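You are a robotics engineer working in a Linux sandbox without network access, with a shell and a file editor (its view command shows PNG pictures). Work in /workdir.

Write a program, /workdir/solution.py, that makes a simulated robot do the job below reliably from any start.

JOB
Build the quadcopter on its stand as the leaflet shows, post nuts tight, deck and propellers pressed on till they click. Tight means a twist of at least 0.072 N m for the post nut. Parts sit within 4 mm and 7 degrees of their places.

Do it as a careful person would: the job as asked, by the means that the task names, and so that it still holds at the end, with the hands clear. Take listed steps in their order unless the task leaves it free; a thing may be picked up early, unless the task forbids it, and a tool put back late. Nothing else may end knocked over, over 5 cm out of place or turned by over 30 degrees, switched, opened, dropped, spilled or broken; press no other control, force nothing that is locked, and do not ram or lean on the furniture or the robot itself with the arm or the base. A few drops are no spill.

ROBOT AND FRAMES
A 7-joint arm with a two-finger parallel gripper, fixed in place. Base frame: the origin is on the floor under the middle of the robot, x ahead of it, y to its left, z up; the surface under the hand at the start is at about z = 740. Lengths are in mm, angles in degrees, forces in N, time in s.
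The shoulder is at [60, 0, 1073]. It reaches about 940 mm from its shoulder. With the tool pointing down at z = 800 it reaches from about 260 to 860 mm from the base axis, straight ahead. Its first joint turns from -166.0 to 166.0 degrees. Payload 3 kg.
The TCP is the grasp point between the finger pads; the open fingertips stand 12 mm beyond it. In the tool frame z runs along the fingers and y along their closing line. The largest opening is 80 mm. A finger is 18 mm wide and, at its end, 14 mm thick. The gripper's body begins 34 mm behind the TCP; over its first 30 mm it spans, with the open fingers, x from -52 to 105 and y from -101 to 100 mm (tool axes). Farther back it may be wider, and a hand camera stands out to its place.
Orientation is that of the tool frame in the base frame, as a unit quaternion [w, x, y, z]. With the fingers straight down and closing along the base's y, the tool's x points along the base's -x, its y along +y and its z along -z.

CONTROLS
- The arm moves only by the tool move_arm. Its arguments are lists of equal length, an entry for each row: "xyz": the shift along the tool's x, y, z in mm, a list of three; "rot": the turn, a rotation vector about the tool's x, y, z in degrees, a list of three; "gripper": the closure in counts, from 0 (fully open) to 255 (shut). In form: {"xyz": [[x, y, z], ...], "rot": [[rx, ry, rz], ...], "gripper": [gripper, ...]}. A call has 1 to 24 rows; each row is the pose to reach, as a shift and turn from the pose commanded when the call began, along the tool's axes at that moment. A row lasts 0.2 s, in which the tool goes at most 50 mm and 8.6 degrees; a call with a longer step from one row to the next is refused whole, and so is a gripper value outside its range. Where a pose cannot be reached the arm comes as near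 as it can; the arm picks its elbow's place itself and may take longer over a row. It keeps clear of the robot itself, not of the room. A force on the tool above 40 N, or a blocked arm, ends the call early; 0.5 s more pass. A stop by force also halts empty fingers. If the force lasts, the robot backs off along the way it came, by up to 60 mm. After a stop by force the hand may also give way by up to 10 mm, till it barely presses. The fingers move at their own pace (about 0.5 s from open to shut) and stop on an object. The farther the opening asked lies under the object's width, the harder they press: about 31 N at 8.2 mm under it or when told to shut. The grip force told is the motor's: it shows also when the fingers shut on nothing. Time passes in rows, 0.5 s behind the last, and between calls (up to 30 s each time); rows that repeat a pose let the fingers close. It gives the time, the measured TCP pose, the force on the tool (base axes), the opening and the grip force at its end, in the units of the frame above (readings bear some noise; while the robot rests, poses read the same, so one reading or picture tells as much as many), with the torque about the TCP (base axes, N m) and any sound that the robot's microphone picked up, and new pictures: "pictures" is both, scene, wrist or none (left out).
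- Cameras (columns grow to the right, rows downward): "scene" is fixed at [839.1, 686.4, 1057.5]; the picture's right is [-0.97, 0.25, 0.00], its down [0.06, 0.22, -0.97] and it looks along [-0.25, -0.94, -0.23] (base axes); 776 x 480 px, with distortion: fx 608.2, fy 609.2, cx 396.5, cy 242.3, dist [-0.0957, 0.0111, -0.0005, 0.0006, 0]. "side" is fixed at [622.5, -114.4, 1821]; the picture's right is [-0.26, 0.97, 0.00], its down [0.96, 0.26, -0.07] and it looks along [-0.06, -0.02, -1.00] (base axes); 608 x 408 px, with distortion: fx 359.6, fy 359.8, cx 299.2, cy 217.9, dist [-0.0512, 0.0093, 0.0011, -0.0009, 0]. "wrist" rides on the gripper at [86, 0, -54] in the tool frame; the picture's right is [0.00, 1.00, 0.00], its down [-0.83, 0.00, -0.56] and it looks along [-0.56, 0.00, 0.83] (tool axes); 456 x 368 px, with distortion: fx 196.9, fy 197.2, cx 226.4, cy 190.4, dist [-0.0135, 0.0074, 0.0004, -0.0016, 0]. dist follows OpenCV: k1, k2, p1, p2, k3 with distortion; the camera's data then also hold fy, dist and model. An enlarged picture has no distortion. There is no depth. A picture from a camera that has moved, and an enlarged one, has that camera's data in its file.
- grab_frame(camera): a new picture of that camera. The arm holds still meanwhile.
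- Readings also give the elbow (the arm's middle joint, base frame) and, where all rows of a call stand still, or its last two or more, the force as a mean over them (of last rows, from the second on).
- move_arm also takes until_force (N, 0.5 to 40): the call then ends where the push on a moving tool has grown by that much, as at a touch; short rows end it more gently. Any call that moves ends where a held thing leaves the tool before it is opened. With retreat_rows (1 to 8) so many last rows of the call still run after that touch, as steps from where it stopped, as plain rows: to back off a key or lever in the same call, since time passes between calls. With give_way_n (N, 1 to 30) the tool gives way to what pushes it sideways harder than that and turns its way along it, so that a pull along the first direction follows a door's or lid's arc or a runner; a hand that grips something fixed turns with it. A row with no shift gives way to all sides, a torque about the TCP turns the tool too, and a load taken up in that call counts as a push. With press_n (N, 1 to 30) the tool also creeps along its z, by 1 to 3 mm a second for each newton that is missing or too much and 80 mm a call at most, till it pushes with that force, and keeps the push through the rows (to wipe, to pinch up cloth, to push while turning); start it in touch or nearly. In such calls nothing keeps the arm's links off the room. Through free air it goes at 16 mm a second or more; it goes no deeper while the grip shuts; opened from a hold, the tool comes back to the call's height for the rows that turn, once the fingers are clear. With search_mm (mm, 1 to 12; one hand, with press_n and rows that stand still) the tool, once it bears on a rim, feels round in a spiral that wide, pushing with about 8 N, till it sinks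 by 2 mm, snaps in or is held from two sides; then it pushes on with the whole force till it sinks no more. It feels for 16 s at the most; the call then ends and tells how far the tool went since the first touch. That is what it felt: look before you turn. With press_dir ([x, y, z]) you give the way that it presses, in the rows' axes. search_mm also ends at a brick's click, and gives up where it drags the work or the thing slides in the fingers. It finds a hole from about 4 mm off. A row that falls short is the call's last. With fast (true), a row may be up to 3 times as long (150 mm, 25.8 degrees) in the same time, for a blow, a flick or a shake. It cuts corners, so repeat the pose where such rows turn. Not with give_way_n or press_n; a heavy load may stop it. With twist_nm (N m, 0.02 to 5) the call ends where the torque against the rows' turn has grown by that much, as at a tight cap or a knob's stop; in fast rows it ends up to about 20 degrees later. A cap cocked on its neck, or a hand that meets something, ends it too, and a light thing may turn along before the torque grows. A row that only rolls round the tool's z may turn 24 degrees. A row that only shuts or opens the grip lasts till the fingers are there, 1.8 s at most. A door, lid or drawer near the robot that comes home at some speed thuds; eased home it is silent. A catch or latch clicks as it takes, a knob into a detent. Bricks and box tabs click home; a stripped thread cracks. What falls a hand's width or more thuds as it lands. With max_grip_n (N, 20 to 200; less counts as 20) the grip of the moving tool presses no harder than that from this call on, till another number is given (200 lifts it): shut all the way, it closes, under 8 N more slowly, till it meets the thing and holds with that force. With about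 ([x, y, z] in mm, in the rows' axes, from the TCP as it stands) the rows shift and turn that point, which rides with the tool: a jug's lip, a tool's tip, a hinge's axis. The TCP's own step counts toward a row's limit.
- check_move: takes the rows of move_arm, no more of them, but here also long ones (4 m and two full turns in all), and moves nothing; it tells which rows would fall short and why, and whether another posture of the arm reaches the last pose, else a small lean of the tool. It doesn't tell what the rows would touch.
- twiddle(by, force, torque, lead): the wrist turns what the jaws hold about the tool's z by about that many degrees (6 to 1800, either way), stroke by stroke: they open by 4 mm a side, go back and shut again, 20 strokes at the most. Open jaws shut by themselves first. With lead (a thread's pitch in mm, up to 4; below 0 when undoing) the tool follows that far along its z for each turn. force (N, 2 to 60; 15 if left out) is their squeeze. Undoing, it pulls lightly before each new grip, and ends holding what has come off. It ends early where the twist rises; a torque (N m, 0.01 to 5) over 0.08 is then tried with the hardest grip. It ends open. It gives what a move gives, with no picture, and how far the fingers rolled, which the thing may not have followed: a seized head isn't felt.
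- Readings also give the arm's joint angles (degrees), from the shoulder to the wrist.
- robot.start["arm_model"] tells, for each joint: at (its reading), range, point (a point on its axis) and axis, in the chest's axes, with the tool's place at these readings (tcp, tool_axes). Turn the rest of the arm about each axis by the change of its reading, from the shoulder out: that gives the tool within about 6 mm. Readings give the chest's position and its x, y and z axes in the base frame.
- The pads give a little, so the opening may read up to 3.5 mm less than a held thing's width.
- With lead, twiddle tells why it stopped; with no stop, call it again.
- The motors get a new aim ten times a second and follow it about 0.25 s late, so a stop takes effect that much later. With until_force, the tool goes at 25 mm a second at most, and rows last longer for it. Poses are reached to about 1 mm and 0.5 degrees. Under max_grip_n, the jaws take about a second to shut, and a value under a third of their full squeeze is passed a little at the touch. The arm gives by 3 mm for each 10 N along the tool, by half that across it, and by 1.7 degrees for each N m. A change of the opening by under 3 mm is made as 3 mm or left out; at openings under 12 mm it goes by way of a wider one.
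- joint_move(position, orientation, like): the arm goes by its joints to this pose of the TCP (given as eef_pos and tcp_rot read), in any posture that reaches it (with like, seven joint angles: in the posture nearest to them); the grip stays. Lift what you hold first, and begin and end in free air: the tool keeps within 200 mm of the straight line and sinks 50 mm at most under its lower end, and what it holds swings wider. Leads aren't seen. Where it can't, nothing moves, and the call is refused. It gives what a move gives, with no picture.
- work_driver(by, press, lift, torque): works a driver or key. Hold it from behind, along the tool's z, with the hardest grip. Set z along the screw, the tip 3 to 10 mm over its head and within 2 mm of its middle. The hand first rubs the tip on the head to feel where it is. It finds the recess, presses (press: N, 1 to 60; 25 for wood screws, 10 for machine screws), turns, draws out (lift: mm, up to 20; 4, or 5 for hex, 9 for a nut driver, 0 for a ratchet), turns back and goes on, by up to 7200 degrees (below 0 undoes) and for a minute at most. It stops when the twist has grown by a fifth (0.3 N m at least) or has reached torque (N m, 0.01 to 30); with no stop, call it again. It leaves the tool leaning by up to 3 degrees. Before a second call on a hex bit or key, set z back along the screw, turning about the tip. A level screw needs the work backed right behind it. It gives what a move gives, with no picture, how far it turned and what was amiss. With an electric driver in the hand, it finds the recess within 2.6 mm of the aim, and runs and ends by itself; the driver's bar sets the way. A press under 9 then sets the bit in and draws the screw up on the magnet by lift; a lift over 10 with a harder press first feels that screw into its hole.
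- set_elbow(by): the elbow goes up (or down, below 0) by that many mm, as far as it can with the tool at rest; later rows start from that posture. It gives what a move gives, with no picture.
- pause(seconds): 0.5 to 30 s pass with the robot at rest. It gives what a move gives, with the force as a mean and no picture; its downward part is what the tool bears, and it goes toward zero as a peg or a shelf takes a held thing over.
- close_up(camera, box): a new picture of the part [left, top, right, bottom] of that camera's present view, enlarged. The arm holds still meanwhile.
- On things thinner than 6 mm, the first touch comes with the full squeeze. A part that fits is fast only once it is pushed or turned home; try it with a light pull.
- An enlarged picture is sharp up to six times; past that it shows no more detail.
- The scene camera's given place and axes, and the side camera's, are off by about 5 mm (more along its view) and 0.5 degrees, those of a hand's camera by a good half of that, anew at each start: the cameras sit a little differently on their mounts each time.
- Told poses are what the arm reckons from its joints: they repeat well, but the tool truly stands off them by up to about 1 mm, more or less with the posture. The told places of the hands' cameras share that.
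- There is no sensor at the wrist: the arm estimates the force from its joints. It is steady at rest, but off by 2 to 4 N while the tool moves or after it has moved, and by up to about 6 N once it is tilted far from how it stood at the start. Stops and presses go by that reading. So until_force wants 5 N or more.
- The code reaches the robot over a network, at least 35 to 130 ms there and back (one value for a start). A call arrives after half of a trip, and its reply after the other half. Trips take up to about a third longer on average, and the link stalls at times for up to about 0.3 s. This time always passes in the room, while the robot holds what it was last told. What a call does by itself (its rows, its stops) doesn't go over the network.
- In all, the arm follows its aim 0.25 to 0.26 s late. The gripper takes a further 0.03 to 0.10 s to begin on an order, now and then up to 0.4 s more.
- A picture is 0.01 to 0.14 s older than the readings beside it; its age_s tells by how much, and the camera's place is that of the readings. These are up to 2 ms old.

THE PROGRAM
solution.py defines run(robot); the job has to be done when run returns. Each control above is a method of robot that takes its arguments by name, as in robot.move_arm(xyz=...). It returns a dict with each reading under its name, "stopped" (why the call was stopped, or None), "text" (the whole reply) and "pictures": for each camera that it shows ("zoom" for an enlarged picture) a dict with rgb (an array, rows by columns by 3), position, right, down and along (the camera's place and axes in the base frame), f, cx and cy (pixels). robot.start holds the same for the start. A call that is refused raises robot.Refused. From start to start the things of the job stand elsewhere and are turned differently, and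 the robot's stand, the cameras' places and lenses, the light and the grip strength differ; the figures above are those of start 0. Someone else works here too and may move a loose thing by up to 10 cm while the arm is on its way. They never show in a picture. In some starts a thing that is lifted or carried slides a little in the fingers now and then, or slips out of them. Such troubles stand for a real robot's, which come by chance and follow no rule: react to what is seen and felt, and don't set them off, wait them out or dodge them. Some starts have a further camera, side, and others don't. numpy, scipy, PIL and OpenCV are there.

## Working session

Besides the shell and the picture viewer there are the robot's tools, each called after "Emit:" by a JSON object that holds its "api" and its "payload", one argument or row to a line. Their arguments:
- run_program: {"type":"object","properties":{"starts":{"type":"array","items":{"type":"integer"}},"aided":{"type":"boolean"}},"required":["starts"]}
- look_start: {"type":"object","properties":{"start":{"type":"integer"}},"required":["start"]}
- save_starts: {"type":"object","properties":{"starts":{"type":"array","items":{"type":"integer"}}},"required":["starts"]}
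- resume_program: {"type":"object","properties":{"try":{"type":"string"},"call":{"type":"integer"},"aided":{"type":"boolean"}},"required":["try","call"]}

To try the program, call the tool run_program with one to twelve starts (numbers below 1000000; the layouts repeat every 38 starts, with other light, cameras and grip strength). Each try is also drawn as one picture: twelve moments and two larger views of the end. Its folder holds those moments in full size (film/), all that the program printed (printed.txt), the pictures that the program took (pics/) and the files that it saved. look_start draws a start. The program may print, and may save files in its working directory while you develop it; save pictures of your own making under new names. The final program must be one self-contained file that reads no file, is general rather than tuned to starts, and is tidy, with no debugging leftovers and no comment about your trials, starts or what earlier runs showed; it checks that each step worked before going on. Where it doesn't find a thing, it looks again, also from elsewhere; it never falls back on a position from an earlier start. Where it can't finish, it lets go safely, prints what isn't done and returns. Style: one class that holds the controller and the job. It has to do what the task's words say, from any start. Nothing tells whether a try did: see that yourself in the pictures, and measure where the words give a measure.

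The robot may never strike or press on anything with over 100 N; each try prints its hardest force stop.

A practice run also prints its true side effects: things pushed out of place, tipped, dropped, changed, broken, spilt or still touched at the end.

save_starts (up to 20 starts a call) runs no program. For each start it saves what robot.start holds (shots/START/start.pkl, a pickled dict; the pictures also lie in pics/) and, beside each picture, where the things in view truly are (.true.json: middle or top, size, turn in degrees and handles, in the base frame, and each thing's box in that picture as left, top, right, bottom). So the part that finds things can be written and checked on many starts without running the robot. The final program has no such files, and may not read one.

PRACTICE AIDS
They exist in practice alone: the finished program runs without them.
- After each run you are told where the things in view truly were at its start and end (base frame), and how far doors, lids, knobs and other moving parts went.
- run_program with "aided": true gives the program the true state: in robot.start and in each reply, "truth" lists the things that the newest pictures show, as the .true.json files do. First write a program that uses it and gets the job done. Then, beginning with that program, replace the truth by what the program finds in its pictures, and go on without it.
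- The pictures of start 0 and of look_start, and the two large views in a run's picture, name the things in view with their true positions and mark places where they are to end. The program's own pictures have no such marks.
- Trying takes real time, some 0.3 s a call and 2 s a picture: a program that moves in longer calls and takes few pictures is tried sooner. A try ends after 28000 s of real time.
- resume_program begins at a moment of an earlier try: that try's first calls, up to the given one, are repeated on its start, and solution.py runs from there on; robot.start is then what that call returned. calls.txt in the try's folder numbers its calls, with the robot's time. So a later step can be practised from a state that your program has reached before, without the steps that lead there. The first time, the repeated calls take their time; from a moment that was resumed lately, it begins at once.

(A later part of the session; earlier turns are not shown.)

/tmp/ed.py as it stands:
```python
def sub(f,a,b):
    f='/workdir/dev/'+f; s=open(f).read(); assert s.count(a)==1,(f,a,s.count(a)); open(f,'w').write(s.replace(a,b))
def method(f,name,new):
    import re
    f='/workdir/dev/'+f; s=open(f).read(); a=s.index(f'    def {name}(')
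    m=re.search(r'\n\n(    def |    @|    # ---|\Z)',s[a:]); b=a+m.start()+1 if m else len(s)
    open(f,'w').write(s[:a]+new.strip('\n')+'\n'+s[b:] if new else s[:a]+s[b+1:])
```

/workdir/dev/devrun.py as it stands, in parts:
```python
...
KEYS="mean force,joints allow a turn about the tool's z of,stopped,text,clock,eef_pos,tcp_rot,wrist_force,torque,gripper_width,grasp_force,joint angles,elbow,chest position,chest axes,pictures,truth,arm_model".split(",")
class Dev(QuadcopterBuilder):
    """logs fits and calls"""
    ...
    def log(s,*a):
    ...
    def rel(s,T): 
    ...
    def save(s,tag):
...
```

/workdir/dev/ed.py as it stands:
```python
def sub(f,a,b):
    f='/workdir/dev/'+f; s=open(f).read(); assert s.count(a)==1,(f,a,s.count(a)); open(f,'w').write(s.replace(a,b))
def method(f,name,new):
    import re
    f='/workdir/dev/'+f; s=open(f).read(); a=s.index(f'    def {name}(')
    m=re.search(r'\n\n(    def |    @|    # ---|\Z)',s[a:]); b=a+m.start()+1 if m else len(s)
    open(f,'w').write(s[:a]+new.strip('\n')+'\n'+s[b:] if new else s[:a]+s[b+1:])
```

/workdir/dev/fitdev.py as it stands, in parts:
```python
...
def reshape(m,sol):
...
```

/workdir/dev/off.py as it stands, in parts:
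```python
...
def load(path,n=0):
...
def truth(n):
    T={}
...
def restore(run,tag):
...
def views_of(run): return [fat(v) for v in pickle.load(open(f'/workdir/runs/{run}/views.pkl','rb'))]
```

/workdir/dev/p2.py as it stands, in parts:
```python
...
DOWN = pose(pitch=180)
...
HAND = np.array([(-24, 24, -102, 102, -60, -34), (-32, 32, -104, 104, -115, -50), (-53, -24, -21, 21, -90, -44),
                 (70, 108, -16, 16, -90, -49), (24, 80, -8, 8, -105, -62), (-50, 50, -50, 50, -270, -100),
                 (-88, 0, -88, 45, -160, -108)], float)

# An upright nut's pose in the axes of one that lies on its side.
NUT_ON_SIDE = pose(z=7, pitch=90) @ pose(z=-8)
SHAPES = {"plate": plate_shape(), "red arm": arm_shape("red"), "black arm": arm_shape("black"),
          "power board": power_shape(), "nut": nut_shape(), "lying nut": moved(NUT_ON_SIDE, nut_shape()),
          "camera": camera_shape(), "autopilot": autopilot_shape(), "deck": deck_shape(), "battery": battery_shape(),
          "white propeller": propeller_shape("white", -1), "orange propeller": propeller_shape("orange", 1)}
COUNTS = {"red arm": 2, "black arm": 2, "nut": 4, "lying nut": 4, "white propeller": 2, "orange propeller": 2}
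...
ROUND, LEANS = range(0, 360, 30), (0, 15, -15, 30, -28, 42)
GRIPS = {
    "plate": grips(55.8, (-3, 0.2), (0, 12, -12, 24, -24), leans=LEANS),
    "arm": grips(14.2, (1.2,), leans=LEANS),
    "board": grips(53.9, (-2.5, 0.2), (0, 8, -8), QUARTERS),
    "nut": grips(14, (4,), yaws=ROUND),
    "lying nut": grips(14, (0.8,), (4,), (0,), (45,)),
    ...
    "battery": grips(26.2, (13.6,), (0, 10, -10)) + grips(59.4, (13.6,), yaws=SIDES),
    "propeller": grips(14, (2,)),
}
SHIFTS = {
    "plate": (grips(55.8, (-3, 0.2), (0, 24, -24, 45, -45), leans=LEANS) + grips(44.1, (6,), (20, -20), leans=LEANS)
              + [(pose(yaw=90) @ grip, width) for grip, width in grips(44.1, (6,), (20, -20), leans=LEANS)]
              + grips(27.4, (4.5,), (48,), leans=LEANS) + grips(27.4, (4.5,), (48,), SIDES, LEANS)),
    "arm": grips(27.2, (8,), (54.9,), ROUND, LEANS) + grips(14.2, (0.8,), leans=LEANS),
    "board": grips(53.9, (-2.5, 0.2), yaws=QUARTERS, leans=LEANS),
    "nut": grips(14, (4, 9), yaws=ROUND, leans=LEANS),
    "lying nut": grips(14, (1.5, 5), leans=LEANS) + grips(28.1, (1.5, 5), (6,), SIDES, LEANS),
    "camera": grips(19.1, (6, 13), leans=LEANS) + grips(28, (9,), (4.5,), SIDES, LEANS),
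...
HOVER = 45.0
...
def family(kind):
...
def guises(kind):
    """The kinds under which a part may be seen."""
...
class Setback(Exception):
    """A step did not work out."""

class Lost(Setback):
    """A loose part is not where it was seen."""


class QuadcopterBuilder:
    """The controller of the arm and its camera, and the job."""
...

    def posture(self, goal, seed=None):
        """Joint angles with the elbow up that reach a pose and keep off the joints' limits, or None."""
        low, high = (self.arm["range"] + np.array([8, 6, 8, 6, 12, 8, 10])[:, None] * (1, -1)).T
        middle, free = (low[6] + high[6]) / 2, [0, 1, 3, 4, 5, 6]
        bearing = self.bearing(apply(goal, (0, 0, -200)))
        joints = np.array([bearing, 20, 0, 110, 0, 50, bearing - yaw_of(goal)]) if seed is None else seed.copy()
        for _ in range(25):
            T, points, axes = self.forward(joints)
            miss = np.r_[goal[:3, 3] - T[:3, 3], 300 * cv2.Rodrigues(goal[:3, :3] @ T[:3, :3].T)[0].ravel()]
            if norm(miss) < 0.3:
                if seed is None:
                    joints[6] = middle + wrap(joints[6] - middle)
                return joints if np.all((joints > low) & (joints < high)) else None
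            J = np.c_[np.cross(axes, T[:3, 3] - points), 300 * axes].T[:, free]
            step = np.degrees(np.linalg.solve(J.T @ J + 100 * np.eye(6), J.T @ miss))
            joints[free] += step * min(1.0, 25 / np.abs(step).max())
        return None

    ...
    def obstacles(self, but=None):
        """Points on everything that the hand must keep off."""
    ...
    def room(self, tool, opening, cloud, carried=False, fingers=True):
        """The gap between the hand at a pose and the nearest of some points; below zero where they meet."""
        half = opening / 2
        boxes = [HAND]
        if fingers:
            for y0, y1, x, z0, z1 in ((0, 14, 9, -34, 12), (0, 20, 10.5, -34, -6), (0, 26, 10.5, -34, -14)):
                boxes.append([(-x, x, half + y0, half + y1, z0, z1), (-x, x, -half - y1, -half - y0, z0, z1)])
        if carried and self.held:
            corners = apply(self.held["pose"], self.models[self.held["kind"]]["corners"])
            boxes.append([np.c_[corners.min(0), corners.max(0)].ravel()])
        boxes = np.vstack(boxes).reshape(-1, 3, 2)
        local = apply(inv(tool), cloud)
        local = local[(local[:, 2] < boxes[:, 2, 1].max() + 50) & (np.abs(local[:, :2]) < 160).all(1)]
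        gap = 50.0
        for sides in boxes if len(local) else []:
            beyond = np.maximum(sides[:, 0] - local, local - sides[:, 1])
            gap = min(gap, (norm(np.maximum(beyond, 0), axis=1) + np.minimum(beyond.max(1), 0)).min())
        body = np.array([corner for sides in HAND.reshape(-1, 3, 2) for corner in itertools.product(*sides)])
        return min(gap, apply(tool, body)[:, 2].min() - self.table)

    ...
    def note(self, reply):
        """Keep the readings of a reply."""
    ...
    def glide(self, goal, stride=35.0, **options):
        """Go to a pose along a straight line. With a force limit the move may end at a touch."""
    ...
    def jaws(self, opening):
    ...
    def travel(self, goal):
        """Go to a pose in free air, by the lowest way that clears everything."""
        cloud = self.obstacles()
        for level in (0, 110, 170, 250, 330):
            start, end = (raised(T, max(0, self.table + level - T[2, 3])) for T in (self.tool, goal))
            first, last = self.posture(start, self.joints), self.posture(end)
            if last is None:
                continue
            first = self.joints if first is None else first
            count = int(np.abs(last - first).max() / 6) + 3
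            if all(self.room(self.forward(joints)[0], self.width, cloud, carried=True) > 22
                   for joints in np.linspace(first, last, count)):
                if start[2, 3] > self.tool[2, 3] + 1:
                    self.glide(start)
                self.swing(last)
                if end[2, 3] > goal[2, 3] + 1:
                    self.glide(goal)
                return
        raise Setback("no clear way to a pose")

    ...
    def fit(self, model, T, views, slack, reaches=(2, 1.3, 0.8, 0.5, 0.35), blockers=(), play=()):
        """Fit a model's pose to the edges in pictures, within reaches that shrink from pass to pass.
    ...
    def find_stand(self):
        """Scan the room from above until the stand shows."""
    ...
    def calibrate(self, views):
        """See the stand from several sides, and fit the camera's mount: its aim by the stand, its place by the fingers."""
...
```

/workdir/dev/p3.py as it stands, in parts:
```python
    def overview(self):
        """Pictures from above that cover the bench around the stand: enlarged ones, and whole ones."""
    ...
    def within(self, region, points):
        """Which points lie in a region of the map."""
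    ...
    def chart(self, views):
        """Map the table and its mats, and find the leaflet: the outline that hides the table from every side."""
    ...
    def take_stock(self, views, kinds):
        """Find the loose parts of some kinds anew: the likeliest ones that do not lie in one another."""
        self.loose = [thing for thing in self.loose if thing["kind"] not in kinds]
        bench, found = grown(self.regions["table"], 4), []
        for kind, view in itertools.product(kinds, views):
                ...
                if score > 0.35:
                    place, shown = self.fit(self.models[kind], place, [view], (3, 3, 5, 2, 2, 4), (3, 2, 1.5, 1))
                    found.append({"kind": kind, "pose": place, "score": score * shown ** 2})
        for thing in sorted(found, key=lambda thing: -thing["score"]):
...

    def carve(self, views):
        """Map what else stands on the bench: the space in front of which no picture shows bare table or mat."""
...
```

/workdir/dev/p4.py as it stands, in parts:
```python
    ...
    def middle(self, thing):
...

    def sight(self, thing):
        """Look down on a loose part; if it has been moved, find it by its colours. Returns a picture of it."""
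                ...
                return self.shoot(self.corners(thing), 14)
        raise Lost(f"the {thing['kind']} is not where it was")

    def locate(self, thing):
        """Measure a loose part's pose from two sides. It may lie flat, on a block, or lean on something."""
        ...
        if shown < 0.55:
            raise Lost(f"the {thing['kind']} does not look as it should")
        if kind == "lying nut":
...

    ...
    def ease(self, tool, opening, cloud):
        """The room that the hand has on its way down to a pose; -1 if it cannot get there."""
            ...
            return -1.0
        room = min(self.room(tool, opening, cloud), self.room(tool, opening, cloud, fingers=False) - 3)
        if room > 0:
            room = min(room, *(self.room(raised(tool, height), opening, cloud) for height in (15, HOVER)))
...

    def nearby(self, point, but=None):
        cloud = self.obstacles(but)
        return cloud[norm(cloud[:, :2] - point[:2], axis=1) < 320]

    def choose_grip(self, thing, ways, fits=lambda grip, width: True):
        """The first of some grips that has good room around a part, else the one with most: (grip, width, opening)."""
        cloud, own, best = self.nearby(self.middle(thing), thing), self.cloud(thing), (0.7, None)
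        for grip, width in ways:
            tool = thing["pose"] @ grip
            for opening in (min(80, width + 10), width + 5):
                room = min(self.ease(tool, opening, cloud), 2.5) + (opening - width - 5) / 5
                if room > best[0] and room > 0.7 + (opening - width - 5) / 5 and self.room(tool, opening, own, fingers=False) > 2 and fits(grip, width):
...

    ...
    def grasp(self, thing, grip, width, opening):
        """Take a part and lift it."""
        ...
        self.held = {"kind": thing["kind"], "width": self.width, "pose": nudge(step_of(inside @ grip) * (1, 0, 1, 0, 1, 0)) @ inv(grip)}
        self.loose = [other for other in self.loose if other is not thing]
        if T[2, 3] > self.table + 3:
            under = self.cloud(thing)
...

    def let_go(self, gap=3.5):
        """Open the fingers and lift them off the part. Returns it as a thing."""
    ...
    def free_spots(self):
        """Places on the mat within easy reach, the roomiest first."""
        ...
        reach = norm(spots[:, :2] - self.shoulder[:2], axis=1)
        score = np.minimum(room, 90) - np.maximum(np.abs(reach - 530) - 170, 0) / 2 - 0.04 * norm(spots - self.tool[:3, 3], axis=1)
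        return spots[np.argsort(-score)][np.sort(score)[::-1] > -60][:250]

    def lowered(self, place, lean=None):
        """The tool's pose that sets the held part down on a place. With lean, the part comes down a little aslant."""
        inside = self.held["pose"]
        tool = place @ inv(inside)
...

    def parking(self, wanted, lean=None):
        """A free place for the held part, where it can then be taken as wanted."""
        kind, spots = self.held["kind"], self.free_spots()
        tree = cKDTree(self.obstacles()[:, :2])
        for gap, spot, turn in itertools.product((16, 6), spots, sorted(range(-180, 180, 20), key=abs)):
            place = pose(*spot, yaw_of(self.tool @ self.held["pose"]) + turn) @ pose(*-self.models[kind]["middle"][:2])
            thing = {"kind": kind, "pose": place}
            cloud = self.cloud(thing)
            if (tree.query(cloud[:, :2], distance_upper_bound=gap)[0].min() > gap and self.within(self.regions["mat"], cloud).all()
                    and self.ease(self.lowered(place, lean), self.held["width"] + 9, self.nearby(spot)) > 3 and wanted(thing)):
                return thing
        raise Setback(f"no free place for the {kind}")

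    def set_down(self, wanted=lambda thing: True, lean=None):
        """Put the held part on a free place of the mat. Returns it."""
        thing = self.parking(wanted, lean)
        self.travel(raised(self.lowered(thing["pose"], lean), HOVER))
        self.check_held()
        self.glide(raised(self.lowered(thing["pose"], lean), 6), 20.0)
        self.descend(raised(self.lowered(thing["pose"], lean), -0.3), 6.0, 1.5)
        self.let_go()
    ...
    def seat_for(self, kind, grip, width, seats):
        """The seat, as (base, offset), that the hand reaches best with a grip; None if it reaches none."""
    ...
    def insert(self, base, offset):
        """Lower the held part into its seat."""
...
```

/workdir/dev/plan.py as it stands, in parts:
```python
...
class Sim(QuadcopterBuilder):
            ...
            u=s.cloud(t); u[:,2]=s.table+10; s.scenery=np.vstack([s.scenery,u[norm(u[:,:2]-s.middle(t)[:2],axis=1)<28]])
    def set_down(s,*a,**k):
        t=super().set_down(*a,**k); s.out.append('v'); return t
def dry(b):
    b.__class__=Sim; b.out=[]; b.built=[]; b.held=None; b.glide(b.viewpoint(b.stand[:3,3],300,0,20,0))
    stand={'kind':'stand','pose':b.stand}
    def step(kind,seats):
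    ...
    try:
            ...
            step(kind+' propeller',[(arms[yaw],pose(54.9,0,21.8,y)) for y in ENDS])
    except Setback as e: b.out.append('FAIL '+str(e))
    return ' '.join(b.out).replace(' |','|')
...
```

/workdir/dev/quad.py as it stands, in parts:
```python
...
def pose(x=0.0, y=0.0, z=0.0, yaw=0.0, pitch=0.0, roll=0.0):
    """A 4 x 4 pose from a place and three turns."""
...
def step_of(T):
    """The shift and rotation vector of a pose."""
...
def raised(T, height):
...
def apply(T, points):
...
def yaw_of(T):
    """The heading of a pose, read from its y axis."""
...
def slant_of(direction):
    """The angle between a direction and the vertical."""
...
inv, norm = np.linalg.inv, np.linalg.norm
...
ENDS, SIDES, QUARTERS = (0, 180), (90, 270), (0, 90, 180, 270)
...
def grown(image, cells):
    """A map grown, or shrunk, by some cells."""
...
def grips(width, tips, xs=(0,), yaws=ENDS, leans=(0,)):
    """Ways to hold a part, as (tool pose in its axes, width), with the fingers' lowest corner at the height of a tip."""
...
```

```bash
cd /workdir; dev/py - <<'E'
from ed import *
# --- kinematics
sub('p2.py','''    def posture(self, goal, seed=None):
        """Joint angles with the elbow up that reach a pose and keep off the joints' limits, or None."""
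        low, high = (self.arm["range"] + np.array([8, 6, 8, 6, 12, 8, 10])[:, None] * (1, -1)).T''','''    def posture(self, goal, seed=None, spare=1.0):
        """Joint angles with the elbow up that reach a pose and keep off the joints' limits, or None."""
        low, high = (self.arm["range"] + spare * np.array([8, 6, 8, 4, 12, 8, 10])[:, None] * (1, -1)).T''')
sub('p2.py','first, last = self.posture(start, self.joints), self.posture(end)','first, last = self.posture(start, self.joints, 0.3), self.posture(end, None, 0.3)')
sub('p2.py','''    "propeller": grips(14, (2,)),
}''','''    "propeller": grips(14, (2,), leans=(0, 15, -15, 30)),
}''')
sub('p2.py','''"lying nut": grips(14, (1.5, 5), leans=LEANS) + grips(28.1, (1.5, 5), (6,), SIDES, LEANS),''','''"lying nut": grips(14, (1.5, 4), (0, -5, 5), leans=LEANS) + grips(28.1, (1.5, 4), (6,), SIDES, LEANS),''')
# --- survey heights
sub('p3.py','''                    place, shown = self.fit(self.models[kind], place, [view], (3, 3, 5, 2, 2, 4), (3, 2, 1.5, 1))
''','''                    flat, free = (self.fit(self.models[kind], place, [view], slack, (3, 2, 1.5, 1))
                                  for slack in ((3, 3, 0, 0, 0, 4), (3, 3, 5, 2, 2, 4)))
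                    place, shown = free if free[0][2, 3] > self.table + 2 and free[1] > flat[1] + 0.03 else flat
''')
sub('p4.py','''        cloud, own, best = self.nearby(self.middle(thing), thing), self.cloud(thing), (0.7, None)
        for grip, width in ways:''','''        cloud, own, best = self.nearby(self.middle(thing), thing), self.cloud(thing), (0.7, None)
        over = cKDTree(own[:, :2]).query(cloud[:, :2], distance_upper_bound=2.0)[1]
        if np.any(cloud[over < len(own), 2] > own[:, 2].max() + 4):
            return None
        for grip, width in ways:''')
method('p4.py','parking','''
    def parking(self, wanted, lean=None):
        """A free place for the held part; if there is one, a place where it can then be taken as wanted."""
        kind, spots, found = self.held["kind"], self.free_spots(), []
        tree = cKDTree(self.obstacles()[:, :2])
        for gap, spot, turn in itertools.product((16, 6), spots, sorted(range(-180, 180, 20), key=abs)):
            place = pose(*spot, yaw_of(self.tool @ self.held["pose"]) + turn) @ pose(*-self.models[kind]["middle"][:2])
            thing = {"kind": kind, "pose": place}
            cloud = self.cloud(thing)
            if (tree.query(cloud[:, :2], distance_upper_bound=gap)[0].min() > gap and self.within(self.regions["mat"], cloud).all()
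                    and self.ease(self.lowered(place, lean), self.held["width"] + 9, self.nearby(spot)) > 3):
                if wanted(thing):
                    return thing
                found.append(thing)
                if len(found) > 200:
                    break
        if not found:
            raise Setback(f"there is no free place for the {kind}")
        return found[0]
''')
sub('p4.py','''        score = np.minimum(room, 90) - np.maximum(np.abs(reach - 530) - 170, 0) / 2 - 0.04 * norm(spots - self.tool[:3, 3], axis=1)
        return spots[np.argsort(-score)][np.sort(score)[::-1] > -60][:250]''','''        score = np.minimum(room, 90) - np.maximum(np.abs(reach - 530) - 170, 0) / 2 - 0.04 * norm(spots - self.tool[:3, 3], axis=1)
        chosen = []
        for spot in spots[np.argsort(-score)]:
            if len(chosen) < 150 and all(norm(spot - other) > 20 for other in chosen):
                chosen.append(spot)
        return chosen''')
method('p4.py','fetch','''
    def any_grip(self, thing):
        """A grip that serves to shift a part."""
        T, ways = thing["pose"], SHIFTS[family(thing["kind"])]
        level = inv(T) @ pose(*T[:3, 3], yaw_of(T))
        return self.choose_grip(thing, ways + [(level @ grip, width) for grip, width in ways if slant_of(T[:3, 2]) > 1])

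    def drag(self, thing):
        """Slide a part under the shut fingertips, out of a place that is too tight to grip it."""
        centre, own = self.middle(thing), self.cloud(thing)
        cloud = self.nearby(centre, thing)
        beside = cKDTree(cloud[cloud[:, 2] > self.table + 2])
        low = own[own[:, 2] < self.table + 9]
        gap = lambda way: beside.query((low if len(low) else own) + way)[0].min()
        ways = [apply(pose(yaw=heading), (length, 0, 0)) for length in (22, 40, 60, 90)[:1 if thing["kind"] == "lying nut" else 4]
                for heading in range(0, 360, 15)]
        ways = [way for way in ways if min(gap(way * k) for k in np.linspace(0.15, 1, 12)) > min(gap(0), 4) - 0.5
                and self.within(grown(self.regions["table"], -8), centre + way)]
        ways.sort(key=lambda way: norm(way) / 3 - min(gap(way), 30))
        ways = list(itertools.islice((way for way in ways if self.any_grip({**thing, "pose": pose(*way) @ thing["pose"]})), 6)) or ways
        for way, lean, turn in itertools.product(ways, (0, 15, 30), (90, 270, 0, 180, 45, 135, 225, 315)):
            tool = pose(*centre, np.degrees(np.arctan2(way[1], way[0])) + turn, lean) @ DOWN @ pose(z=-12)
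            while self.room(tool, 0, own) < 1.5:
                tool = raised(tool, 0.5)
            if all(self.ease(pose(*way * k, 0) @ raised(tool, -2), 0, cloud) > 0.5 for k in (0, 0.5, 1)):
                self.travel(raised(tool, HOVER))
                self.jaws(0)
                self.settle(tool)
                step = np.r_[way @ tool[:3, :3], 0, 0, 0]
                self.rows([step * k for k in np.r_[np.zeros(5), np.linspace(0.1, 1, 14), 1, 1]], press_n=7,
                          press_dir=(-tool[2, :3]).tolist())
                self.glide(raised(self.tool, 8), 2.0)
                self.glide(raised(self.tool, HOVER), 15.0)
                self.jaws(80)
                thing["pose"] = pose(*way) @ thing["pose"]
                return
        raise Setback(f"the fingers have no room at the {thing['kind']}")

    def shift(self, thing, wanted):
        """Bring a measured part nearer to a place where it can be taken as wanted. Returns it."""
        way = self.any_grip(thing)
        if way is None:
            self.drag(thing)
            return thing
        self.grasp(thing, *way)
        return self.set_down(wanted)

    def make_way(self, coming):
        """Move the loose parts that the fingers could not get at once another part is in its seat."""
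        def free(thing):
            self.built.append(coming)
            way = self.any_grip(thing)
            self.built.pop()
            return way is not None

        for thing in list(self.loose):
            if norm(self.middle(thing) - self.middle(coming)) < 220 and not free(thing) and self.any_grip(thing):
                self.locate(thing)
                if not free(thing):
                    self.shift(thing, free)

    def fetch(self, kind, seats):
        """Get a part of a kind into the fingers so that it can go to one of some seats. Returns that seat."""
        reached = {}

        def fits(grip, width):
            if id(grip) not in reached:
                reached[id(grip)] = self.seat_for(kind, grip, width, seats)
            return reached[id(grip)] is not None

        def plan(thing):
            if thing["kind"] == "lying nut":
                return self.choose_grip(thing, GRIPS["lying nut"])
            return self.choose_grip(thing, GRIPS[family(kind)], fits)

        if not any(thing["kind"] in guises(kind) for thing in self.loose):
            self.survey(guises(kind))
        things = [thing for thing in self.loose if thing["kind"] in guises(kind)]
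        if not things:
            raise Setback(f"no {kind} is to be seen")
        thing = min(things, key=lambda thing: (thing["kind"] != kind, 0 if plan(thing) else 1 if self.any_grip(thing) else 2))
        for _ in range(8):
            self.locate(thing)
            way = plan(thing)
            if way is None:
                thing = self.shift(thing, plan)
                continue
            self.grasp(thing, *way)
            if thing["kind"] == kind:
                return reached[id(way[0])]
            self.held.update(kind="nut", pose=self.held["pose"] @ NUT_ON_SIDE)
            thing = self.set_down(plan, lean=-28)
        raise Setback(f"the {kind} could not be taken")
''')
sub('p4.py','''        raise Lost(f"the {thing['kind']} is not where it was")''','''        self.forget(thing)
        raise Setback(f"the {thing['kind']} is not where it was")''')
sub('p4.py','''            raise Lost(f"the {thing['kind']} does not look as it should")''','''            self.forget(thing)
            raise Setback(f"the {thing['kind']} does not look as it should")''')
sub('p4.py','''        self.loose = [other for other in self.loose if other is not thing]
        if T[2, 3] > self.table + 3:''','''        self.forget(thing)
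        if T[2, 3] > self.table + 3:''')
sub('p4.py','''    def sight(self, thing):''','''    def forget(self, thing):
        self.loose = [other for other in self.loose if other is not thing]

    def sight(self, thing):''')
sub('p2.py','''class Lost(Setback):
    """A loose part is not where it was seen."""


''','')
E
cat > dev/p5.py <<'E'

    # ------------------------------------------------------------ the job

    def survey(self, kinds):
        near, wide = self.overview()
        self.take_stock(near, kinds)
        self.carve(near + wide)

    def get_ready(self):
        first = self.find_stand()
        near, wide = self.overview()
        self.calibrate(first + near)
        self.chart(near + wide)
        self.take_stock(near, [kind for kind in SHAPES if kind != "nut"])
        self.carve(near + wide)

    def screw(self, base, offset):
        for _ in range(4):
            reply = self.note(self.robot.twiddle(by=1800, lead=0.7, torque=0.1))
            self.opening = self.width
            if "rose" in reply["text"] or "tight" in reply["text"]:
                break

    def press(self, base, offset):
        self.rows([np.zeros(6)] * 10, press_n=25, press_dir=(-self.tool[2, :3]).tolist())
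        self.glide(raised(self.tool, 7))

    def recover(self):
        """After a setback, lift the hand and put down what it still holds."""
        self.glide(raised(self.tool, max(0.0, self.table + 100 - self.tool[2, 3])), 15.0)
        if self.held and self.width < self.held["width"] - 4:
            place = self.tool @ self.held["pose"]
            self.loose.append({"kind": self.held["kind"], "pose": pose(*place[:2, 3], self.table, yaw_of(place))})
            self.held = None
        if self.held:
            self.set_down()
        self.jaws(80)

    def install(self, kind, seats, fasten=None):
        """Fit one part in one of some seats, and try again after setbacks. Returns the part."""
        for attempt in range(6):
            try:
                if attempt:
                    self.recover()
                self.make_way({"kind": kind, "pose": seats[0][0]["pose"] @ seats[0][1]})
                base, offset = self.fetch(kind, seats)
                self.insert(base, offset)
                if fasten:
                    fasten(base, offset)
                thing = self.let_go(2)
                self.inspect(thing, base["pose"] @ offset)
                self.built.append(thing)
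                return thing
            except Setback as why:
                self.report(why)
        raise Setback(f"the {kind} could not be fitted")

    def report(self, why):
        print("Trying again:", why)

    def build(self):
        stand = {"kind": "stand", "pose": self.stand}
        plate = self.install("plate", [(stand, pose(z=19.3))])
        arms = {yaw: self.install(kind, [(plate, pose(yaw=yaw) @ pose(58.15, 0, 3))])
                for kind, yaw in (("red arm", 45), ("red arm", 315), ("black arm", 135), ("black arm", 225))}
        self.install("power board", [(plate, pose(z=7.2, yaw=yaw)) for yaw in QUARTERS])
        for post in QUARTERS:
            self.install("nut", [(plate, pose(yaw=post) @ pose(20, 20, 10.2, yaw)) for yaw in range(0, 360, 45)], self.screw)
        self.install("camera", [(plate, pose(48, 0, 3))])
        self.install("autopilot", [(plate, pose(z=26.2))])
        deck = self.install("deck", [(plate, pose(z=33, yaw=yaw)) for yaw in ENDS], self.press)
        self.install("battery", [(deck, pose(z=3.5, yaw=yaw)) for yaw in ENDS])
        for corner, colour in ((45, "white"), (225, "white"), (135, "orange"), (315, "orange")):
            self.install(colour + " propeller", [(arms[corner], pose(54.9, 0, 21.8, yaw)) for yaw in ENDS], self.press)
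E
dev/mk.sh; dev/py - <<'E'
s=open('/workdir/dev/plan.py').read()
a=s.index("    stand={'kind'"); z=s.index("    except Setback as e")
s=s[:a]+"    try: b.build()\n"+s[z:]
s=s.replace("    def set_down(s,*a,**k):","""    def insert(s,base,off):
        s.travel(raised(base['pose']@off@inv(s.held['pose']),55)); s.glide(base['pose']@off@inv(s.held['pose']))
    def screw(s,*a): pass
    def press(s,*a): pass
    def rows(s,*a,**k): pass
    def settle(s,g): s.glide(g)
    def drag(s,t):
        p=s.middle(t); super().drag(t); s.out.append(f"DRAG{t['kind'][:3]}{norm(s.middle(t)-p):.0f}")
    def inspect(s,*a): s.out.append('|')
    def report(s,why): raise why
    def set_down(s,*a,**k):""")
open('/workdir/dev/plan.py','w').write(s)
E
cat > /tmp/c.py <<'E'
from off import *
for n in sys.argv[1:]:
    r=f'014_start{n}'; b=restore(r,'ready'); vs=views_of(r); b.loose=[]; b.take_stock(vs[:6],[k for k in SHAPES if k!='nut']); b.carve(vs)
    T=truth(int(n)); e=[min((b.middle(t)-x['centre'] for t in b.loose),key=norm) for x in T]
    print(n,len(b.loose),'max xy %.1f z %.1f'%(norm(np.array(e)[:,:2],axis=1).max(),np.abs(np.array(e)[:,2]).max()),[(t['kind'][:3],round(t['pose'][2,3]-b.table)) for t in b.loose if t['pose'][2,3]>b.table+1])
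    d=pickle.load(open(f'/workdir/runs/{r}/state_ready.pkl','rb')); d['scenery']=b.scenery; d['loose']=b.loose; pickle.dump(d,open(f'/workdir/runs/{r}/state_ready.pkl','wb'))
E
cat > dev/par.sh <<'E'
#!/bin/bash
# par.sh script args... : splits args over two processes
s=$1; shift; a=(); b=(); i=0; for x in "$@"; do if ((i++%2)); then b+=($x); else a+=($x); fi; done
timeout 500 /workdir/dev/py $s "${a[@]}" >/tmp/p1.txt 2>&1 & timeout 500 /workdir/dev/py $s "${b[@]}" >/tmp/p2.txt 2>&1; wait; cat /tmp/p1.txt /tmp/p2.txt
E
chmod +x dev/par.sh; dev/par.sh /tmp/c.py {0..11}
```

```text
0 18 max xy 5.1 z 9.2 [('red', 6), ('bla', 7), ('aut', 9)]
2 18 max xy 6.3 z 9.5 [('pla', 9)]
4 18 max xy 7.1 z 9.9 [('aut', 9)]
6 18 max xy 5.3 z 9.3 [('bla', 7), ('whi', 5), ('pla', 5)]
8 18 max xy 4.9 z 10.1 [('dec', 2), ('aut', 10), ('pla', 7)]
10 18 max xy 4.4 z 10.0 []
1 18 max xy 6.9 z 9.6 [('bla', 3), ('pla', 3), ('aut', 9)]
3 18 max xy 4.6 z 9.4 [('bla', 3), ('pla', 2), ('cam', 2)]
5 18 max xy 12.5 z 10.0 [('pla', 3)]
7 18 max xy 5.5 z 10.1 [('aut', 5)]
9 18 max xy 6.3 z 9.7 []
11 18 max xy 4.7 z 10.2 [('aut', 8)]
```

```bash
cd /workdir; dev/par.sh dev/plan.py {0..11}
```

```text
0 pla/42 v pla| lyi/30 v red/15| red| bla| bla| pow| lyi/45 v nut| lyi/45 v nut| lyi v lyi/45 v nut| lyi/15 v lyi/45 v nut| cam| aut| dec v dec| bat| whi| whi/15| ora| ora/42 v ora| 42s
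2 pla| red/15| red| whi/15n v bla| bla v bla| pow| lyi/45 v nut| lyi/15 v lyi/45 v nut| lyi v lyi/45 v nut| lyi v lyi/45 v nut| cam| aut| dec| bat| ora/30 v whi/15| whi| ora| ora| 38s
4 pla| red| red| bla/15| bla| pow| lyi/45 v nut| lyi v lyi/45 v nut| lyi v lyi/45 v nut| lyi v lyi/45 v nut| cam| aut| dec| bat| whi/15| whi| ora| ora| 34s
6 pla/15 v pla| whi/13 v red| red| bla| bla| pow| lyi/45 v nut| lyi v lyi/45 v nut| lyi v lyi/45 v nut| lyi v lyi/45 v nut| cam| aut| decn| bat| whi| whi/30n| ora| ora/15| 13s
8 pla| red| red| bla| bla| pow| lyi/45 v nut| lyi/45 v nut| lyi v lyi/45 v nut| DRAGlyi22 lyi v lyi/45 v nut| cam v cam| aut| dec| bat| whi/15| whi/15| ora| ora| 65s
10 pla/15 v pla| red| red| bla| bla| pow| lyi v lyi/45 v nut| lyi v lyi/45 v nut| DRAGlyi22 lyi/15 v lyi/45 v nut| DRAGlyi22 lyi v lyi/45 v nut| cam| aut| dec/42 v dec| bat| whi| whi| ora| ora/30 v ora| 105s
1 pla v pla| red/15n| red| bla| bla| pow| lyi v lyi/45 v nut| lyi/15 v lyi/45 v nut| lyi v lyi/45 v nut| lyi/15 v lyi/45 v nut| cam| aut| decn| bat/15 v bat| ora/15 v whi/15| whi/42 v whi| ora| ora| 18s
3 pla/42 v pla| red/15| red| bla/15n| bla/30 v bla| pow| lyi v lyi/45 v nut| lyi v lyi/45 v nut| lyi v lyi/45 v nut| DRAGlyi22 lyi v lyi/45 v nut| cam| aut| dec v dec| bat| ora v whi| whi| ora| ora/30| 72s
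5 pla| red| red| bla| bla| pow| lyi/30 v lyi/45 v nut| lyi v lyi/45 v nut| lyi/15 v lyi/45 v nut| lyi v lyi/45 v nut| cam| aut| decn| bat| ora/15 v whi/15| whi| ora v ora| ora| 20s
7 pla| red| red/15 v red| bla| bla| pow| lyi/45 v nut| lyi v lyi/45 v nut| lyi v lyi/45 v nut| DRAGlyi22 lyi v lyi/45 v nut| cam| aut| dec| bat| whi/15| whi| ora| ora/42 v ora/15| 68s
9 pla| red/30| red| bla| bla/15| pow| lyi/45 v nut| lyi v lyi/45 v nut| lyi/30 v lyi/45 v nut| lyi v lyi/45 v nut| cam v cam| aut| dec| bat| whi| DRAGwhi40 whi/15 v whi| ora| ora/15| 41s
11 pla| red| red| bla| bla v bla| pow| lyi/30n v lyi/45 v nut| lyi/15 v lyi/45 v nut| lyi v lyi/45 v nut| lyi v lyi/45 v nut| cam| aut| dec| bat| whi/15| whi v whi| ora| ora| 30s
```

```bash
cd /workdir; dev/py - <<'E'
from ed import *
sub('p4.py','''        room = min(self.room(tool, opening, cloud), self.room(tool, opening, cloud, fingers=False) - 3)
''','''        if self.room(tool, opening, cloud[:400]) < 0:
            return -1.0
        room = min(self.room(tool, opening, cloud), self.room(tool, opening, cloud, fingers=False) - 3)
''')
method('p4.py','nearby','''
    def nearby(self, point, but=None):
        """The obstacles around a point, the nearest first."""
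        cloud = self.obstacles(but)
        away = norm(cloud[:, :2] - point[:2], axis=1)
        return cloud[np.argsort(away)[:np.sum(away < 300)]]
''')
sub('p2.py','''        return min(gap, apply(tool, body)[:, 2].min() - self.table)''','''        return min(gap, apply(tool, HAND_CORNERS)[:, 2].min() - self.table)''')
sub('p2.py','''        body = np.array([corner for sides in HAND.reshape(-1, 3, 2) for corner in itertools.product(*sides)])
''','')
sub('p2.py','''
# An upright nut's''','''HAND_CORNERS = np.array([corner for sides in HAND.reshape(-1, 3, 2) for corner in itertools.product(*sides)])

# An upright nut's''')
sub('p2.py','''        local = local[(local[:, 2] < boxes[:, 2, 1].max() + 50) & (np.abs(local[:, :2]) < 160).all(1)]
        gap = 50.0
        for sides in boxes if len(local) else []:
            beyond = np.maximum(sides[:, 0] - local, local - sides[:, 1])
            gap = min(gap, (norm(np.maximum(beyond, 0), axis=1) + np.minimum(beyond.max(1), 0)).min())
''','''        gap = 30.0
        local = local[np.all((local > boxes[..., 0].min(0) - gap) & (local < boxes[..., 1].max(0) + gap), axis=1)]
        for sides in boxes:
            near = local[local[:, 2] < sides[2, 1] + gap]
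            beyond = np.maximum(sides[:, 0] - near, near - sides[:, 1])
            gap = (norm(np.maximum(beyond, 0), axis=1) + np.minimum(beyond.max(1), 0)).min(initial=gap)
''')
method('p3.py','take_stock','''
    def take_stock(self, near, wide, kinds):
        """Find the loose parts of some kinds anew: the likeliest ones that do not lie in one another."""
        self.loose = [thing for thing in self.loose if thing["kind"] not in kinds]
        bench, found = grown(self.regions["table"], 4), []
        for kind, view in itertools.product(kinds, near):
            for score, place in self.spot(kind, view, lambda points: self.within(bench, points), COUNTS.get(kind, 1) + 1,
                                          [self.leaflet] + self.built):
                if score > 0.35:
                    place, shown = self.fit(self.models[kind], place, [view], (3, 3, 5, 2, 2, 4), (3, 2, 1.5, 1))
                    found.append({"kind": kind, "pose": place, "score": score * shown ** 2, "eye": view["told"][:3, 3]})
        for thing in sorted(found, key=lambda thing: -thing["score"]):
            alike = [other for other in self.loose + self.built if other["kind"] in guises(thing["kind"])]
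            if thing["score"] > 0.2 and len(alike) < COUNTS.get(thing["kind"], 1):
                taken = cKDTree(np.vstack([np.zeros((1, 3))] + [self.cloud(other) for other in self.loose])[:, :2])
                if np.mean(taken.query(self.cloud(thing)[:, :2])[0] < 3) < 0.3:
                    ray = thing["pose"][:3, 3] - thing.pop("eye")
                    guesses = [pose(*ray * (self.table + height - thing["pose"][2, 3]) / ray[2]) @ thing["pose"] for height in (0, 10)]
                    thing["pose"] = max((self.fit(self.models[thing["kind"]], guess, near + wide, (2, 2, 2, 2, 2, 2), (3, 2, 1.5))
                                         for guess in guesses), key=lambda item: item[1])[0]
                    self.loose.append(thing)
''')
sub('p5.py','self.take_stock(near, kinds)','self.take_stock(near, wide, kinds)')
sub('p5.py','self.take_stock(near, [kind','self.take_stock(near, wide, [kind')
E
dev/mk.sh; sed -i 's/b.take_stock(vs\[:6\],/b.take_stock(vs[:6],vs[6:],/' /tmp/c.py; time dev/par.sh /tmp/c.py {0..11}; dev/par.sh dev/plan.py {0..11} | cut -c1-400 | awk '{print $1, $NF, (/FAIL/? $0:"ok"), gsub(/DRAG/,""), gsub(/ v/,"")}'
```

```text
0 18 max xy 1.5 z 0.8 [('aut', 9), ('pow', 9)]
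2 18 max xy 3.3 z 3.7 [('aut', 8), ('pow', 9), ('pla', 8)]
4 18 max xy 2.2 z 3.0 [('aut', 9), ('pow', 10)]
6 18 max xy 3.5 z 1.8 [('whi', 2), ('pla', 6), ('pow', 9), ('aut', 9)]
8 18 max xy 5.5 z 2.8 [('aut', 9), ('pow', 10), ('pla', 7), ('ora', 6)]
10 18 max xy 1.3 z 2.5 [('pow', 10), ('aut', 9)]
1 18 max xy 2.6 z 8.0 [('lyi', 8), ('pla', 5), ('pow', 10), ('aut', 9)]
3 18 max xy 1.5 z 3.2 [('pla', 7), ('aut', 8), ('pow', 9)]
5 18 max xy 11.5 z 4.1 [('pla', 5), ('pow', 10), ('aut', 9)]
7 18 max xy 5.0 z 3.3 [('pow', 9), ('aut', 8)]
9 18 max xy 5.7 z 2.9 [('aut', 9), ('pow', 10), ('pla', 8)]
11 18 max xy 1.2 z 3.5 [('pow', 10), ('aut', 9)]
0 12s ok 0 9
2 8s ok 0 12
4 11s ok 0 9
6 10s 6 pla/15 v pla| red| red| bla| bla v bla| pow| lyi/45 v nut| lyi v lyi/45 v nut| lyi v lyi/45 v nut| lyi v lyi/45 v nut| cam| aut| decn| bat| whi| DRAGwhi40 whi/27 FAIL there is no free place for the white propeller 10s 1 9
8 11s ok 1 9
10 8s 10 pla v pla| red| red| lyi/28n v bla| bla| pow| lyi v lyi/45 v nut| lyi v lyi/45 v nut| lyi v lyi/45 v nut| DRAGlyi22 lyi/15 v lyi/45 v nut| cam| aut| dec/42 FAIL no clear way to a pose 8s 1 10
1 10s ok 0 12
3 14s ok 1 15
5 8s ok 0 12
7 10s ok 1 11
9 9s ok 1 8
11 8s ok 1 10
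real	0m40.757s
user	1m19.298s
sys	0m1.205s
```

```bash
cd /workdir; cat >> dev/devrun.py <<'E'
def left(s,base,off): return step_of(inv(base['pose']@off)@s.tool@s.held['pose']) if s.held else ''
def wrapm(name,before=None,after=None):
    f=getattr(Dev,name)
    def g(s,*a,**k):
        if before: before(s,*a,**k)
        r=f(s,*a,**k)
        if after: after(s,r,*a,**k)
        return r
    setattr(Dev,name,g)
Dev.report=lambda s,why: s.log('SETBACK',why)
wrapm('install',lambda s,kind,*a: s.log('== INSTALL',kind),lambda s,*a: s.save(str(len(s.built))))
wrapm('drag',lambda s,t: s.log('DRAG',t['kind'],s.rel(t['pose'])),lambda s,r,t: s.log('  dragged to',s.rel(t['pose'])))
wrapm('screw',lambda s,b,o: (s.log('  screw from',left(s,b,o)),s.save(f'screw{len(s.built)}')),lambda s,r,b,o: s.log('  screwed',left(s,b,o)))
wrapm('press',lambda s,b,o: (s.log('  press from',left(s,b,o)),s.save(f'press{len(s.built)}')),lambda s,r,b,o: s.log('  pressed',left(s,b,o),s.force))
_note=Dev.note
def note(s,r):
    t=r.get('text','')
    if 'rolled' in t or 'sound' in t.lower() or 'click' in t or 'thud' in t or 'press' in t: s.log('   TEXT',' | '.join(l for l in t.split('\n') if not any(l.startswith(k) for k in KEYS+['joints allow']))[:500],'z',r['eef_pos'][2],'F',r['wrist_force'])
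    return _note(s,r)
Dev.note=note
def whole(robot,state=None):
    b=Dev(robot)
    try:
        b.get_ready(); b.save('ready'); b.log(len(b.loose),'things')
        b.build(); b.log('DONE'); print('done',b.n)
    except Exception as e:
        b.log(traceback.format_exc()); print(repr(e),len(b.built))
E
cat > solution.py <<'E'
import sys; sys.path.insert(0,'/workdir/dev')
from devrun import *
def run(robot): whole(robot)
E
```

```text
(no output)
```

Emit:
{"api": "run_program", "payload": {
  "starts": [4,8,11,5],
  "aided": true
}}

```text
start 4: the program ran to its end; ended at 2016 s after 1180 calls; force stops 0; side effects: qd prop1 is still touched; picture: runs/015_start4/film.png
truly, at the start (base frame, mm): frame plate middle [439.0, 569.0, 749.0], turned 129.0 degrees; red motor arm middle [315.0, 480.0, 755.0], turned -133.0 degrees; red motor arm middle [186.0, 487.0, 755.0], turned -36.0 degrees; black motor arm middle [279.0, 542.0, 755.0], turned -114.0 degrees; black motor arm middle [423.0, 715.0, 755.0], turned -83.0 degrees; power board middle [646.0, 292.0, 752.0], turned -45.0 degrees; autopilot board middle [703.0, 221.0, 753.0], turned 42.0 degrees; flight camera middle [726.0, 289.0, 751.0], turned -8.0 degrees; small battery middle [787.0, 267.0, 753.0], turned -81.0 degrees; post nut middle [307.0, 350.0, 747.0], turned -103.0 degrees; post nut middle [687.0, -23.0, 747.0], turned -145.0 degrees; post nut middle [633.0, -7.0, 747.0], turned 16.0 degrees; post nut middle [606.0, 331.0, 747.0], turned -159.0 degrees; battery deck middle [546.0, 247.0, 748.0], turned -162.0 degrees; orange propeller middle [643.0, 72.0, 747.0], turned -35.0 degrees; white propeller middle [558.0, 83.0, 747.0], turned -44.0 degrees
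truly, at the end (base frame, mm): frame plate middle [476.0, 384.0, 770.0], turned -45.0 degrees; red motor arm middle [408.0, 384.0, 779.0], turned -180.0 degrees; red motor arm middle [476.0, 316.0, 779.0], turned -90.0 degrees; black motor arm middle [544.0, 384.0, 779.0], turned 0.0 degrees; black motor arm middle [476.0, 452.0, 779.0], turned 90.0 degrees; power board middle [476.0, 385.0, 771.0], turned -135.0 degrees; autopilot board middle [476.0, 384.0, 790.0], turned -45.0 degrees; flight camera middle [439.0, 346.0, 774.0], turned -45.0 degrees; small battery middle [476.0, 384.0, 812.0], turned 135.0 degrees; post nut middle [476.0, 412.0, 785.0], turned -168.0 degrees; post nut middle [505.0, 384.0, 785.0], turned -87.0 degrees; post nut middle [476.0, 356.0, 785.0], turned -106.0 degrees; post nut middle [448.0, 384.0, 785.0], turned -132.0 degrees; battery deck middle [476.0, 384.0, 803.0], turned 135.0 degrees; orange propeller middle [643.0, 72.0, 747.0], turned -35.0 degrees; white propeller middle [475.0, 272.0, 847.0], turned 90.0 degrees
Setback('the white propeller could not be fitted') 14

start 8: the program ran to its end; ended at 1851 s after 1112 calls; force stops 1, the hardest at 40 N; side effects: qd prop1 is still touched; picture: runs/015_start8/film.png
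truly, at the start (base frame, mm): frame plate middle [795.0, -10.0, 758.0], turned 126.0 degrees; red motor arm middle [734.0, 131.0, 755.0], turned -34.0 degrees; red motor arm middle [543.0, -16.0, 755.0], turned -53.0 degrees; black motor arm middle [607.0, 62.0, 755.0], turned 22.0 degrees; black motor arm middle [678.0, -7.0, 755.0], turned 55.0 degrees; power board middle [403.0, -325.0, 752.0], turned -129.0 degrees; autopilot board middle [340.0, -396.0, 753.0], turned -48.0 degrees; flight camera middle [572.0, -248.0, 751.0], turned 25.0 degrees; small battery middle [499.0, -567.0, 753.0], turned -108.0 degrees; post nut middle [498.0, -349.0, 747.0], turned 14.0 degrees; post nut middle [325.0, -186.0, 747.0], turned -9.0 degrees; post nut middle [643.0, -270.0, 747.0], turned 90.0 degrees; post nut middle [404.0, -87.0, 747.0], turned -154.0 degrees; battery deck middle [298.0, -490.0, 748.0], turned 21.0 degrees; orange propeller middle [229.0, -338.0, 747.0], turned 173.0 degrees; white propeller middle [388.0, -39.0, 747.0], turned -145.0 degrees
truly, at the end (base frame, mm): frame plate middle [491.0, -158.0, 770.0], turned -135.0 degrees; red motor arm middle [491.0, -90.0, 779.0], turned 90.0 degrees; red motor arm middle [423.0, -157.0, 779.0], turned 180.0 degrees; black motor arm middle [491.0, -225.0, 779.0], turned -90.0 degrees; black motor arm middle [558.0, -158.0, 779.0], turned 0.0 degrees; power board middle [491.0, -157.0, 771.0], turned 135.0 degrees; autopilot board middle [491.0, -157.0, 790.0], turned -135.0 degrees; flight camera middle [453.0, -121.0, 774.0], turned -135.0 degrees; small battery middle [491.0, -157.0, 812.0], turned -135.0 degrees; post nut middle [519.0, -158.0, 785.0], turned -33.0 degrees; post nut middle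 [462.0, -158.0, 785.0], turned -109.0 degrees; post nut middle [491.0, -186.0, 785.0], turned 178.0 degrees; post nut middle [491.0, -129.0, 785.0], turned -175.0 degrees; battery deck middle [491.0, -158.0, 803.0], turned -135.0 degrees; orange propeller middle [229.0, -338.0, 747.0], turned 173.0 degrees; white propeller middle [378.0, -156.0, 847.0], turned 180.0 degrees
Setback('the white propeller could not be fitted') 14

start 11: the program ran to its end; ended at 1926 s after 1167 calls; force stops 1, the hardest at 40 N; side effects: qd prop1 is still touched; picture: runs/015_start11/film.png
truly, at the start (base frame, mm): frame plate middle [635.0, 399.0, 749.0], turned 167.0 degrees; red motor arm middle [320.0, 350.0, 755.0], turned 61.0 degrees; red motor arm middle [329.0, 598.0, 755.0], turned 84.0 degrees; black motor arm middle [363.0, 485.0, 755.0], turned -8.0 degrees; black motor arm middle [567.0, 611.0, 755.0], turned -163.0 degrees; power board middle [514.0, 107.0, 752.0], turned -92.0 degrees; autopilot board middle [503.0, 12.0, 753.0], turned -8.0 degrees; flight camera middle [477.0, 428.0, 751.0], turned -158.0 degrees; small battery middle [619.0, 69.0, 753.0], turned 129.0 degrees; post nut middle [349.0, 160.0, 747.0], turned -79.0 degrees; post nut middle [324.0, -157.0, 747.0], turned 151.0 degrees; post nut middle [321.0, 245.0, 747.0], turned -93.0 degrees; post nut middle [484.0, 169.0, 747.0], turned -29.0 degrees; battery deck middle [621.0, -19.0, 748.0], turned -115.0 degrees; orange propeller middle [443.0, -11.0, 747.0], turned -88.0 degrees; white propeller middle [337.0, -25.0, 747.0], turned -101.0 degrees
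truly, at the end (base frame, mm): frame plate middle [458.0, 285.0, 770.0], turned -90.0 degrees; red motor arm middle [410.0, 237.0, 779.0], turned -135.0 degrees; red motor arm middle [411.0, 333.0, 779.0], turned 135.0 degrees; black motor arm middle [507.0, 237.0, 779.0], turned -45.0 degrees; black motor arm middle [506.0, 333.0, 779.0], turned 45.0 degrees; power board middle [459.0, 285.0, 771.0], turned -180.0 degrees; autopilot board middle [459.0, 285.0, 790.0], turned -90.0 degrees; flight camera middle [406.0, 285.0, 774.0], turned -89.0 degrees; small battery middle [458.0, 285.0, 812.0], turned 90.0 degrees; post nut middle [438.0, 305.0, 785.0], turned -127.0 degrees; post nut middle [439.0, 265.0, 785.0], turned 161.0 degrees; post nut middle [478.0, 305.0, 785.0], turned -127.0 degrees; post nut middle [479.0, 265.0, 785.0], turned -56.0 degrees; battery deck middle [458.0, 285.0, 803.0], turned -90.0 degrees; orange propeller middle [443.0, -11.0, 747.0], turned -88.0 degrees; white propeller middle [378.0, 205.0, 848.0], turned -135.0 degrees
Setback('the white propeller could not be fitted') 14

start 5: the program ran to its end; ended at 1820 s after 1089 calls; force stops 2, the hardest at 40 N; side effects: qd prop1 is still touched; picture: runs/015_start5/film.png
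truly, at the start (base frame, mm): frame plate middle [625.0, 563.0, 755.0], turned -21.0 degrees; red motor arm middle [423.0, 391.0, 755.0], turned 2.0 degrees; red motor arm middle [308.0, 344.0, 755.0], turned 100.0 degrees; black motor arm middle [348.0, 483.0, 755.0], turned 4.0 degrees; black motor arm middle [531.0, 399.0, 755.0], turned 102.0 degrees; power board middle [518.0, 45.0, 752.0], turned -98.0 degrees; autopilot board middle [519.0, -30.0, 753.0], turned -2.0 degrees; flight camera middle [611.0, -44.0, 751.0], turned -53.0 degrees; small battery middle [681.0, -86.0, 753.0], turned 34.0 degrees; post nut middle [299.0, 196.0, 747.0], turned -161.0 degrees; post nut middle [320.0, -200.0, 747.0], turned 134.0 degrees; post nut middle [448.0, -163.0, 747.0], turned 125.0 degrees; post nut middle [652.0, -148.0, 747.0], turned 106.0 degrees; battery deck middle [528.0, -138.0, 748.0], turned -91.0 degrees; orange propeller middle [387.0, 81.0, 747.0], turned 1.0 degrees; white propeller middle [322.0, -46.0, 747.0], turned -69.0 degrees
truly, at the end (base frame, mm): frame plate middle [458.0, 235.0, 770.0], turned -90.0 degrees; red motor arm middle [410.0, 187.0, 779.0], turned -135.0 degrees; red motor arm middle [410.0, 282.0, 779.0], turned 136.0 degrees; black motor arm middle [506.0, 187.0, 779.0], turned -45.0 degrees; black motor arm middle [506.0, 283.0, 779.0], turned 46.0 degrees; power board middle [459.0, 235.0, 771.0], turned 180.0 degrees; autopilot board middle [458.0, 235.0, 790.0], turned -90.0 degrees; flight camera middle [406.0, 234.0, 774.0], turned -90.0 degrees; small battery middle [458.0, 235.0, 812.0], turned 90.0 degrees; post nut middle [478.0, 255.0, 785.0], turned -96.0 degrees; post nut middle [478.0, 215.0, 785.0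], turned -125.0 degrees; post nut middle [438.0, 215.0, 785.0], turned 99.0 degrees; post nut middle [438.0, 255.0, 785.0], turned -129.0 degrees; battery deck middle [458.0, 235.0, 803.0], turned 90.0 degrees; orange propeller middle [299.0, 414.0, 747.0], turned -78.0 degrees; white propeller middle [394.0, 430.0, 793.0], turned 31.0 degrees
Setback('the white propeller could not be fitted') 14
```

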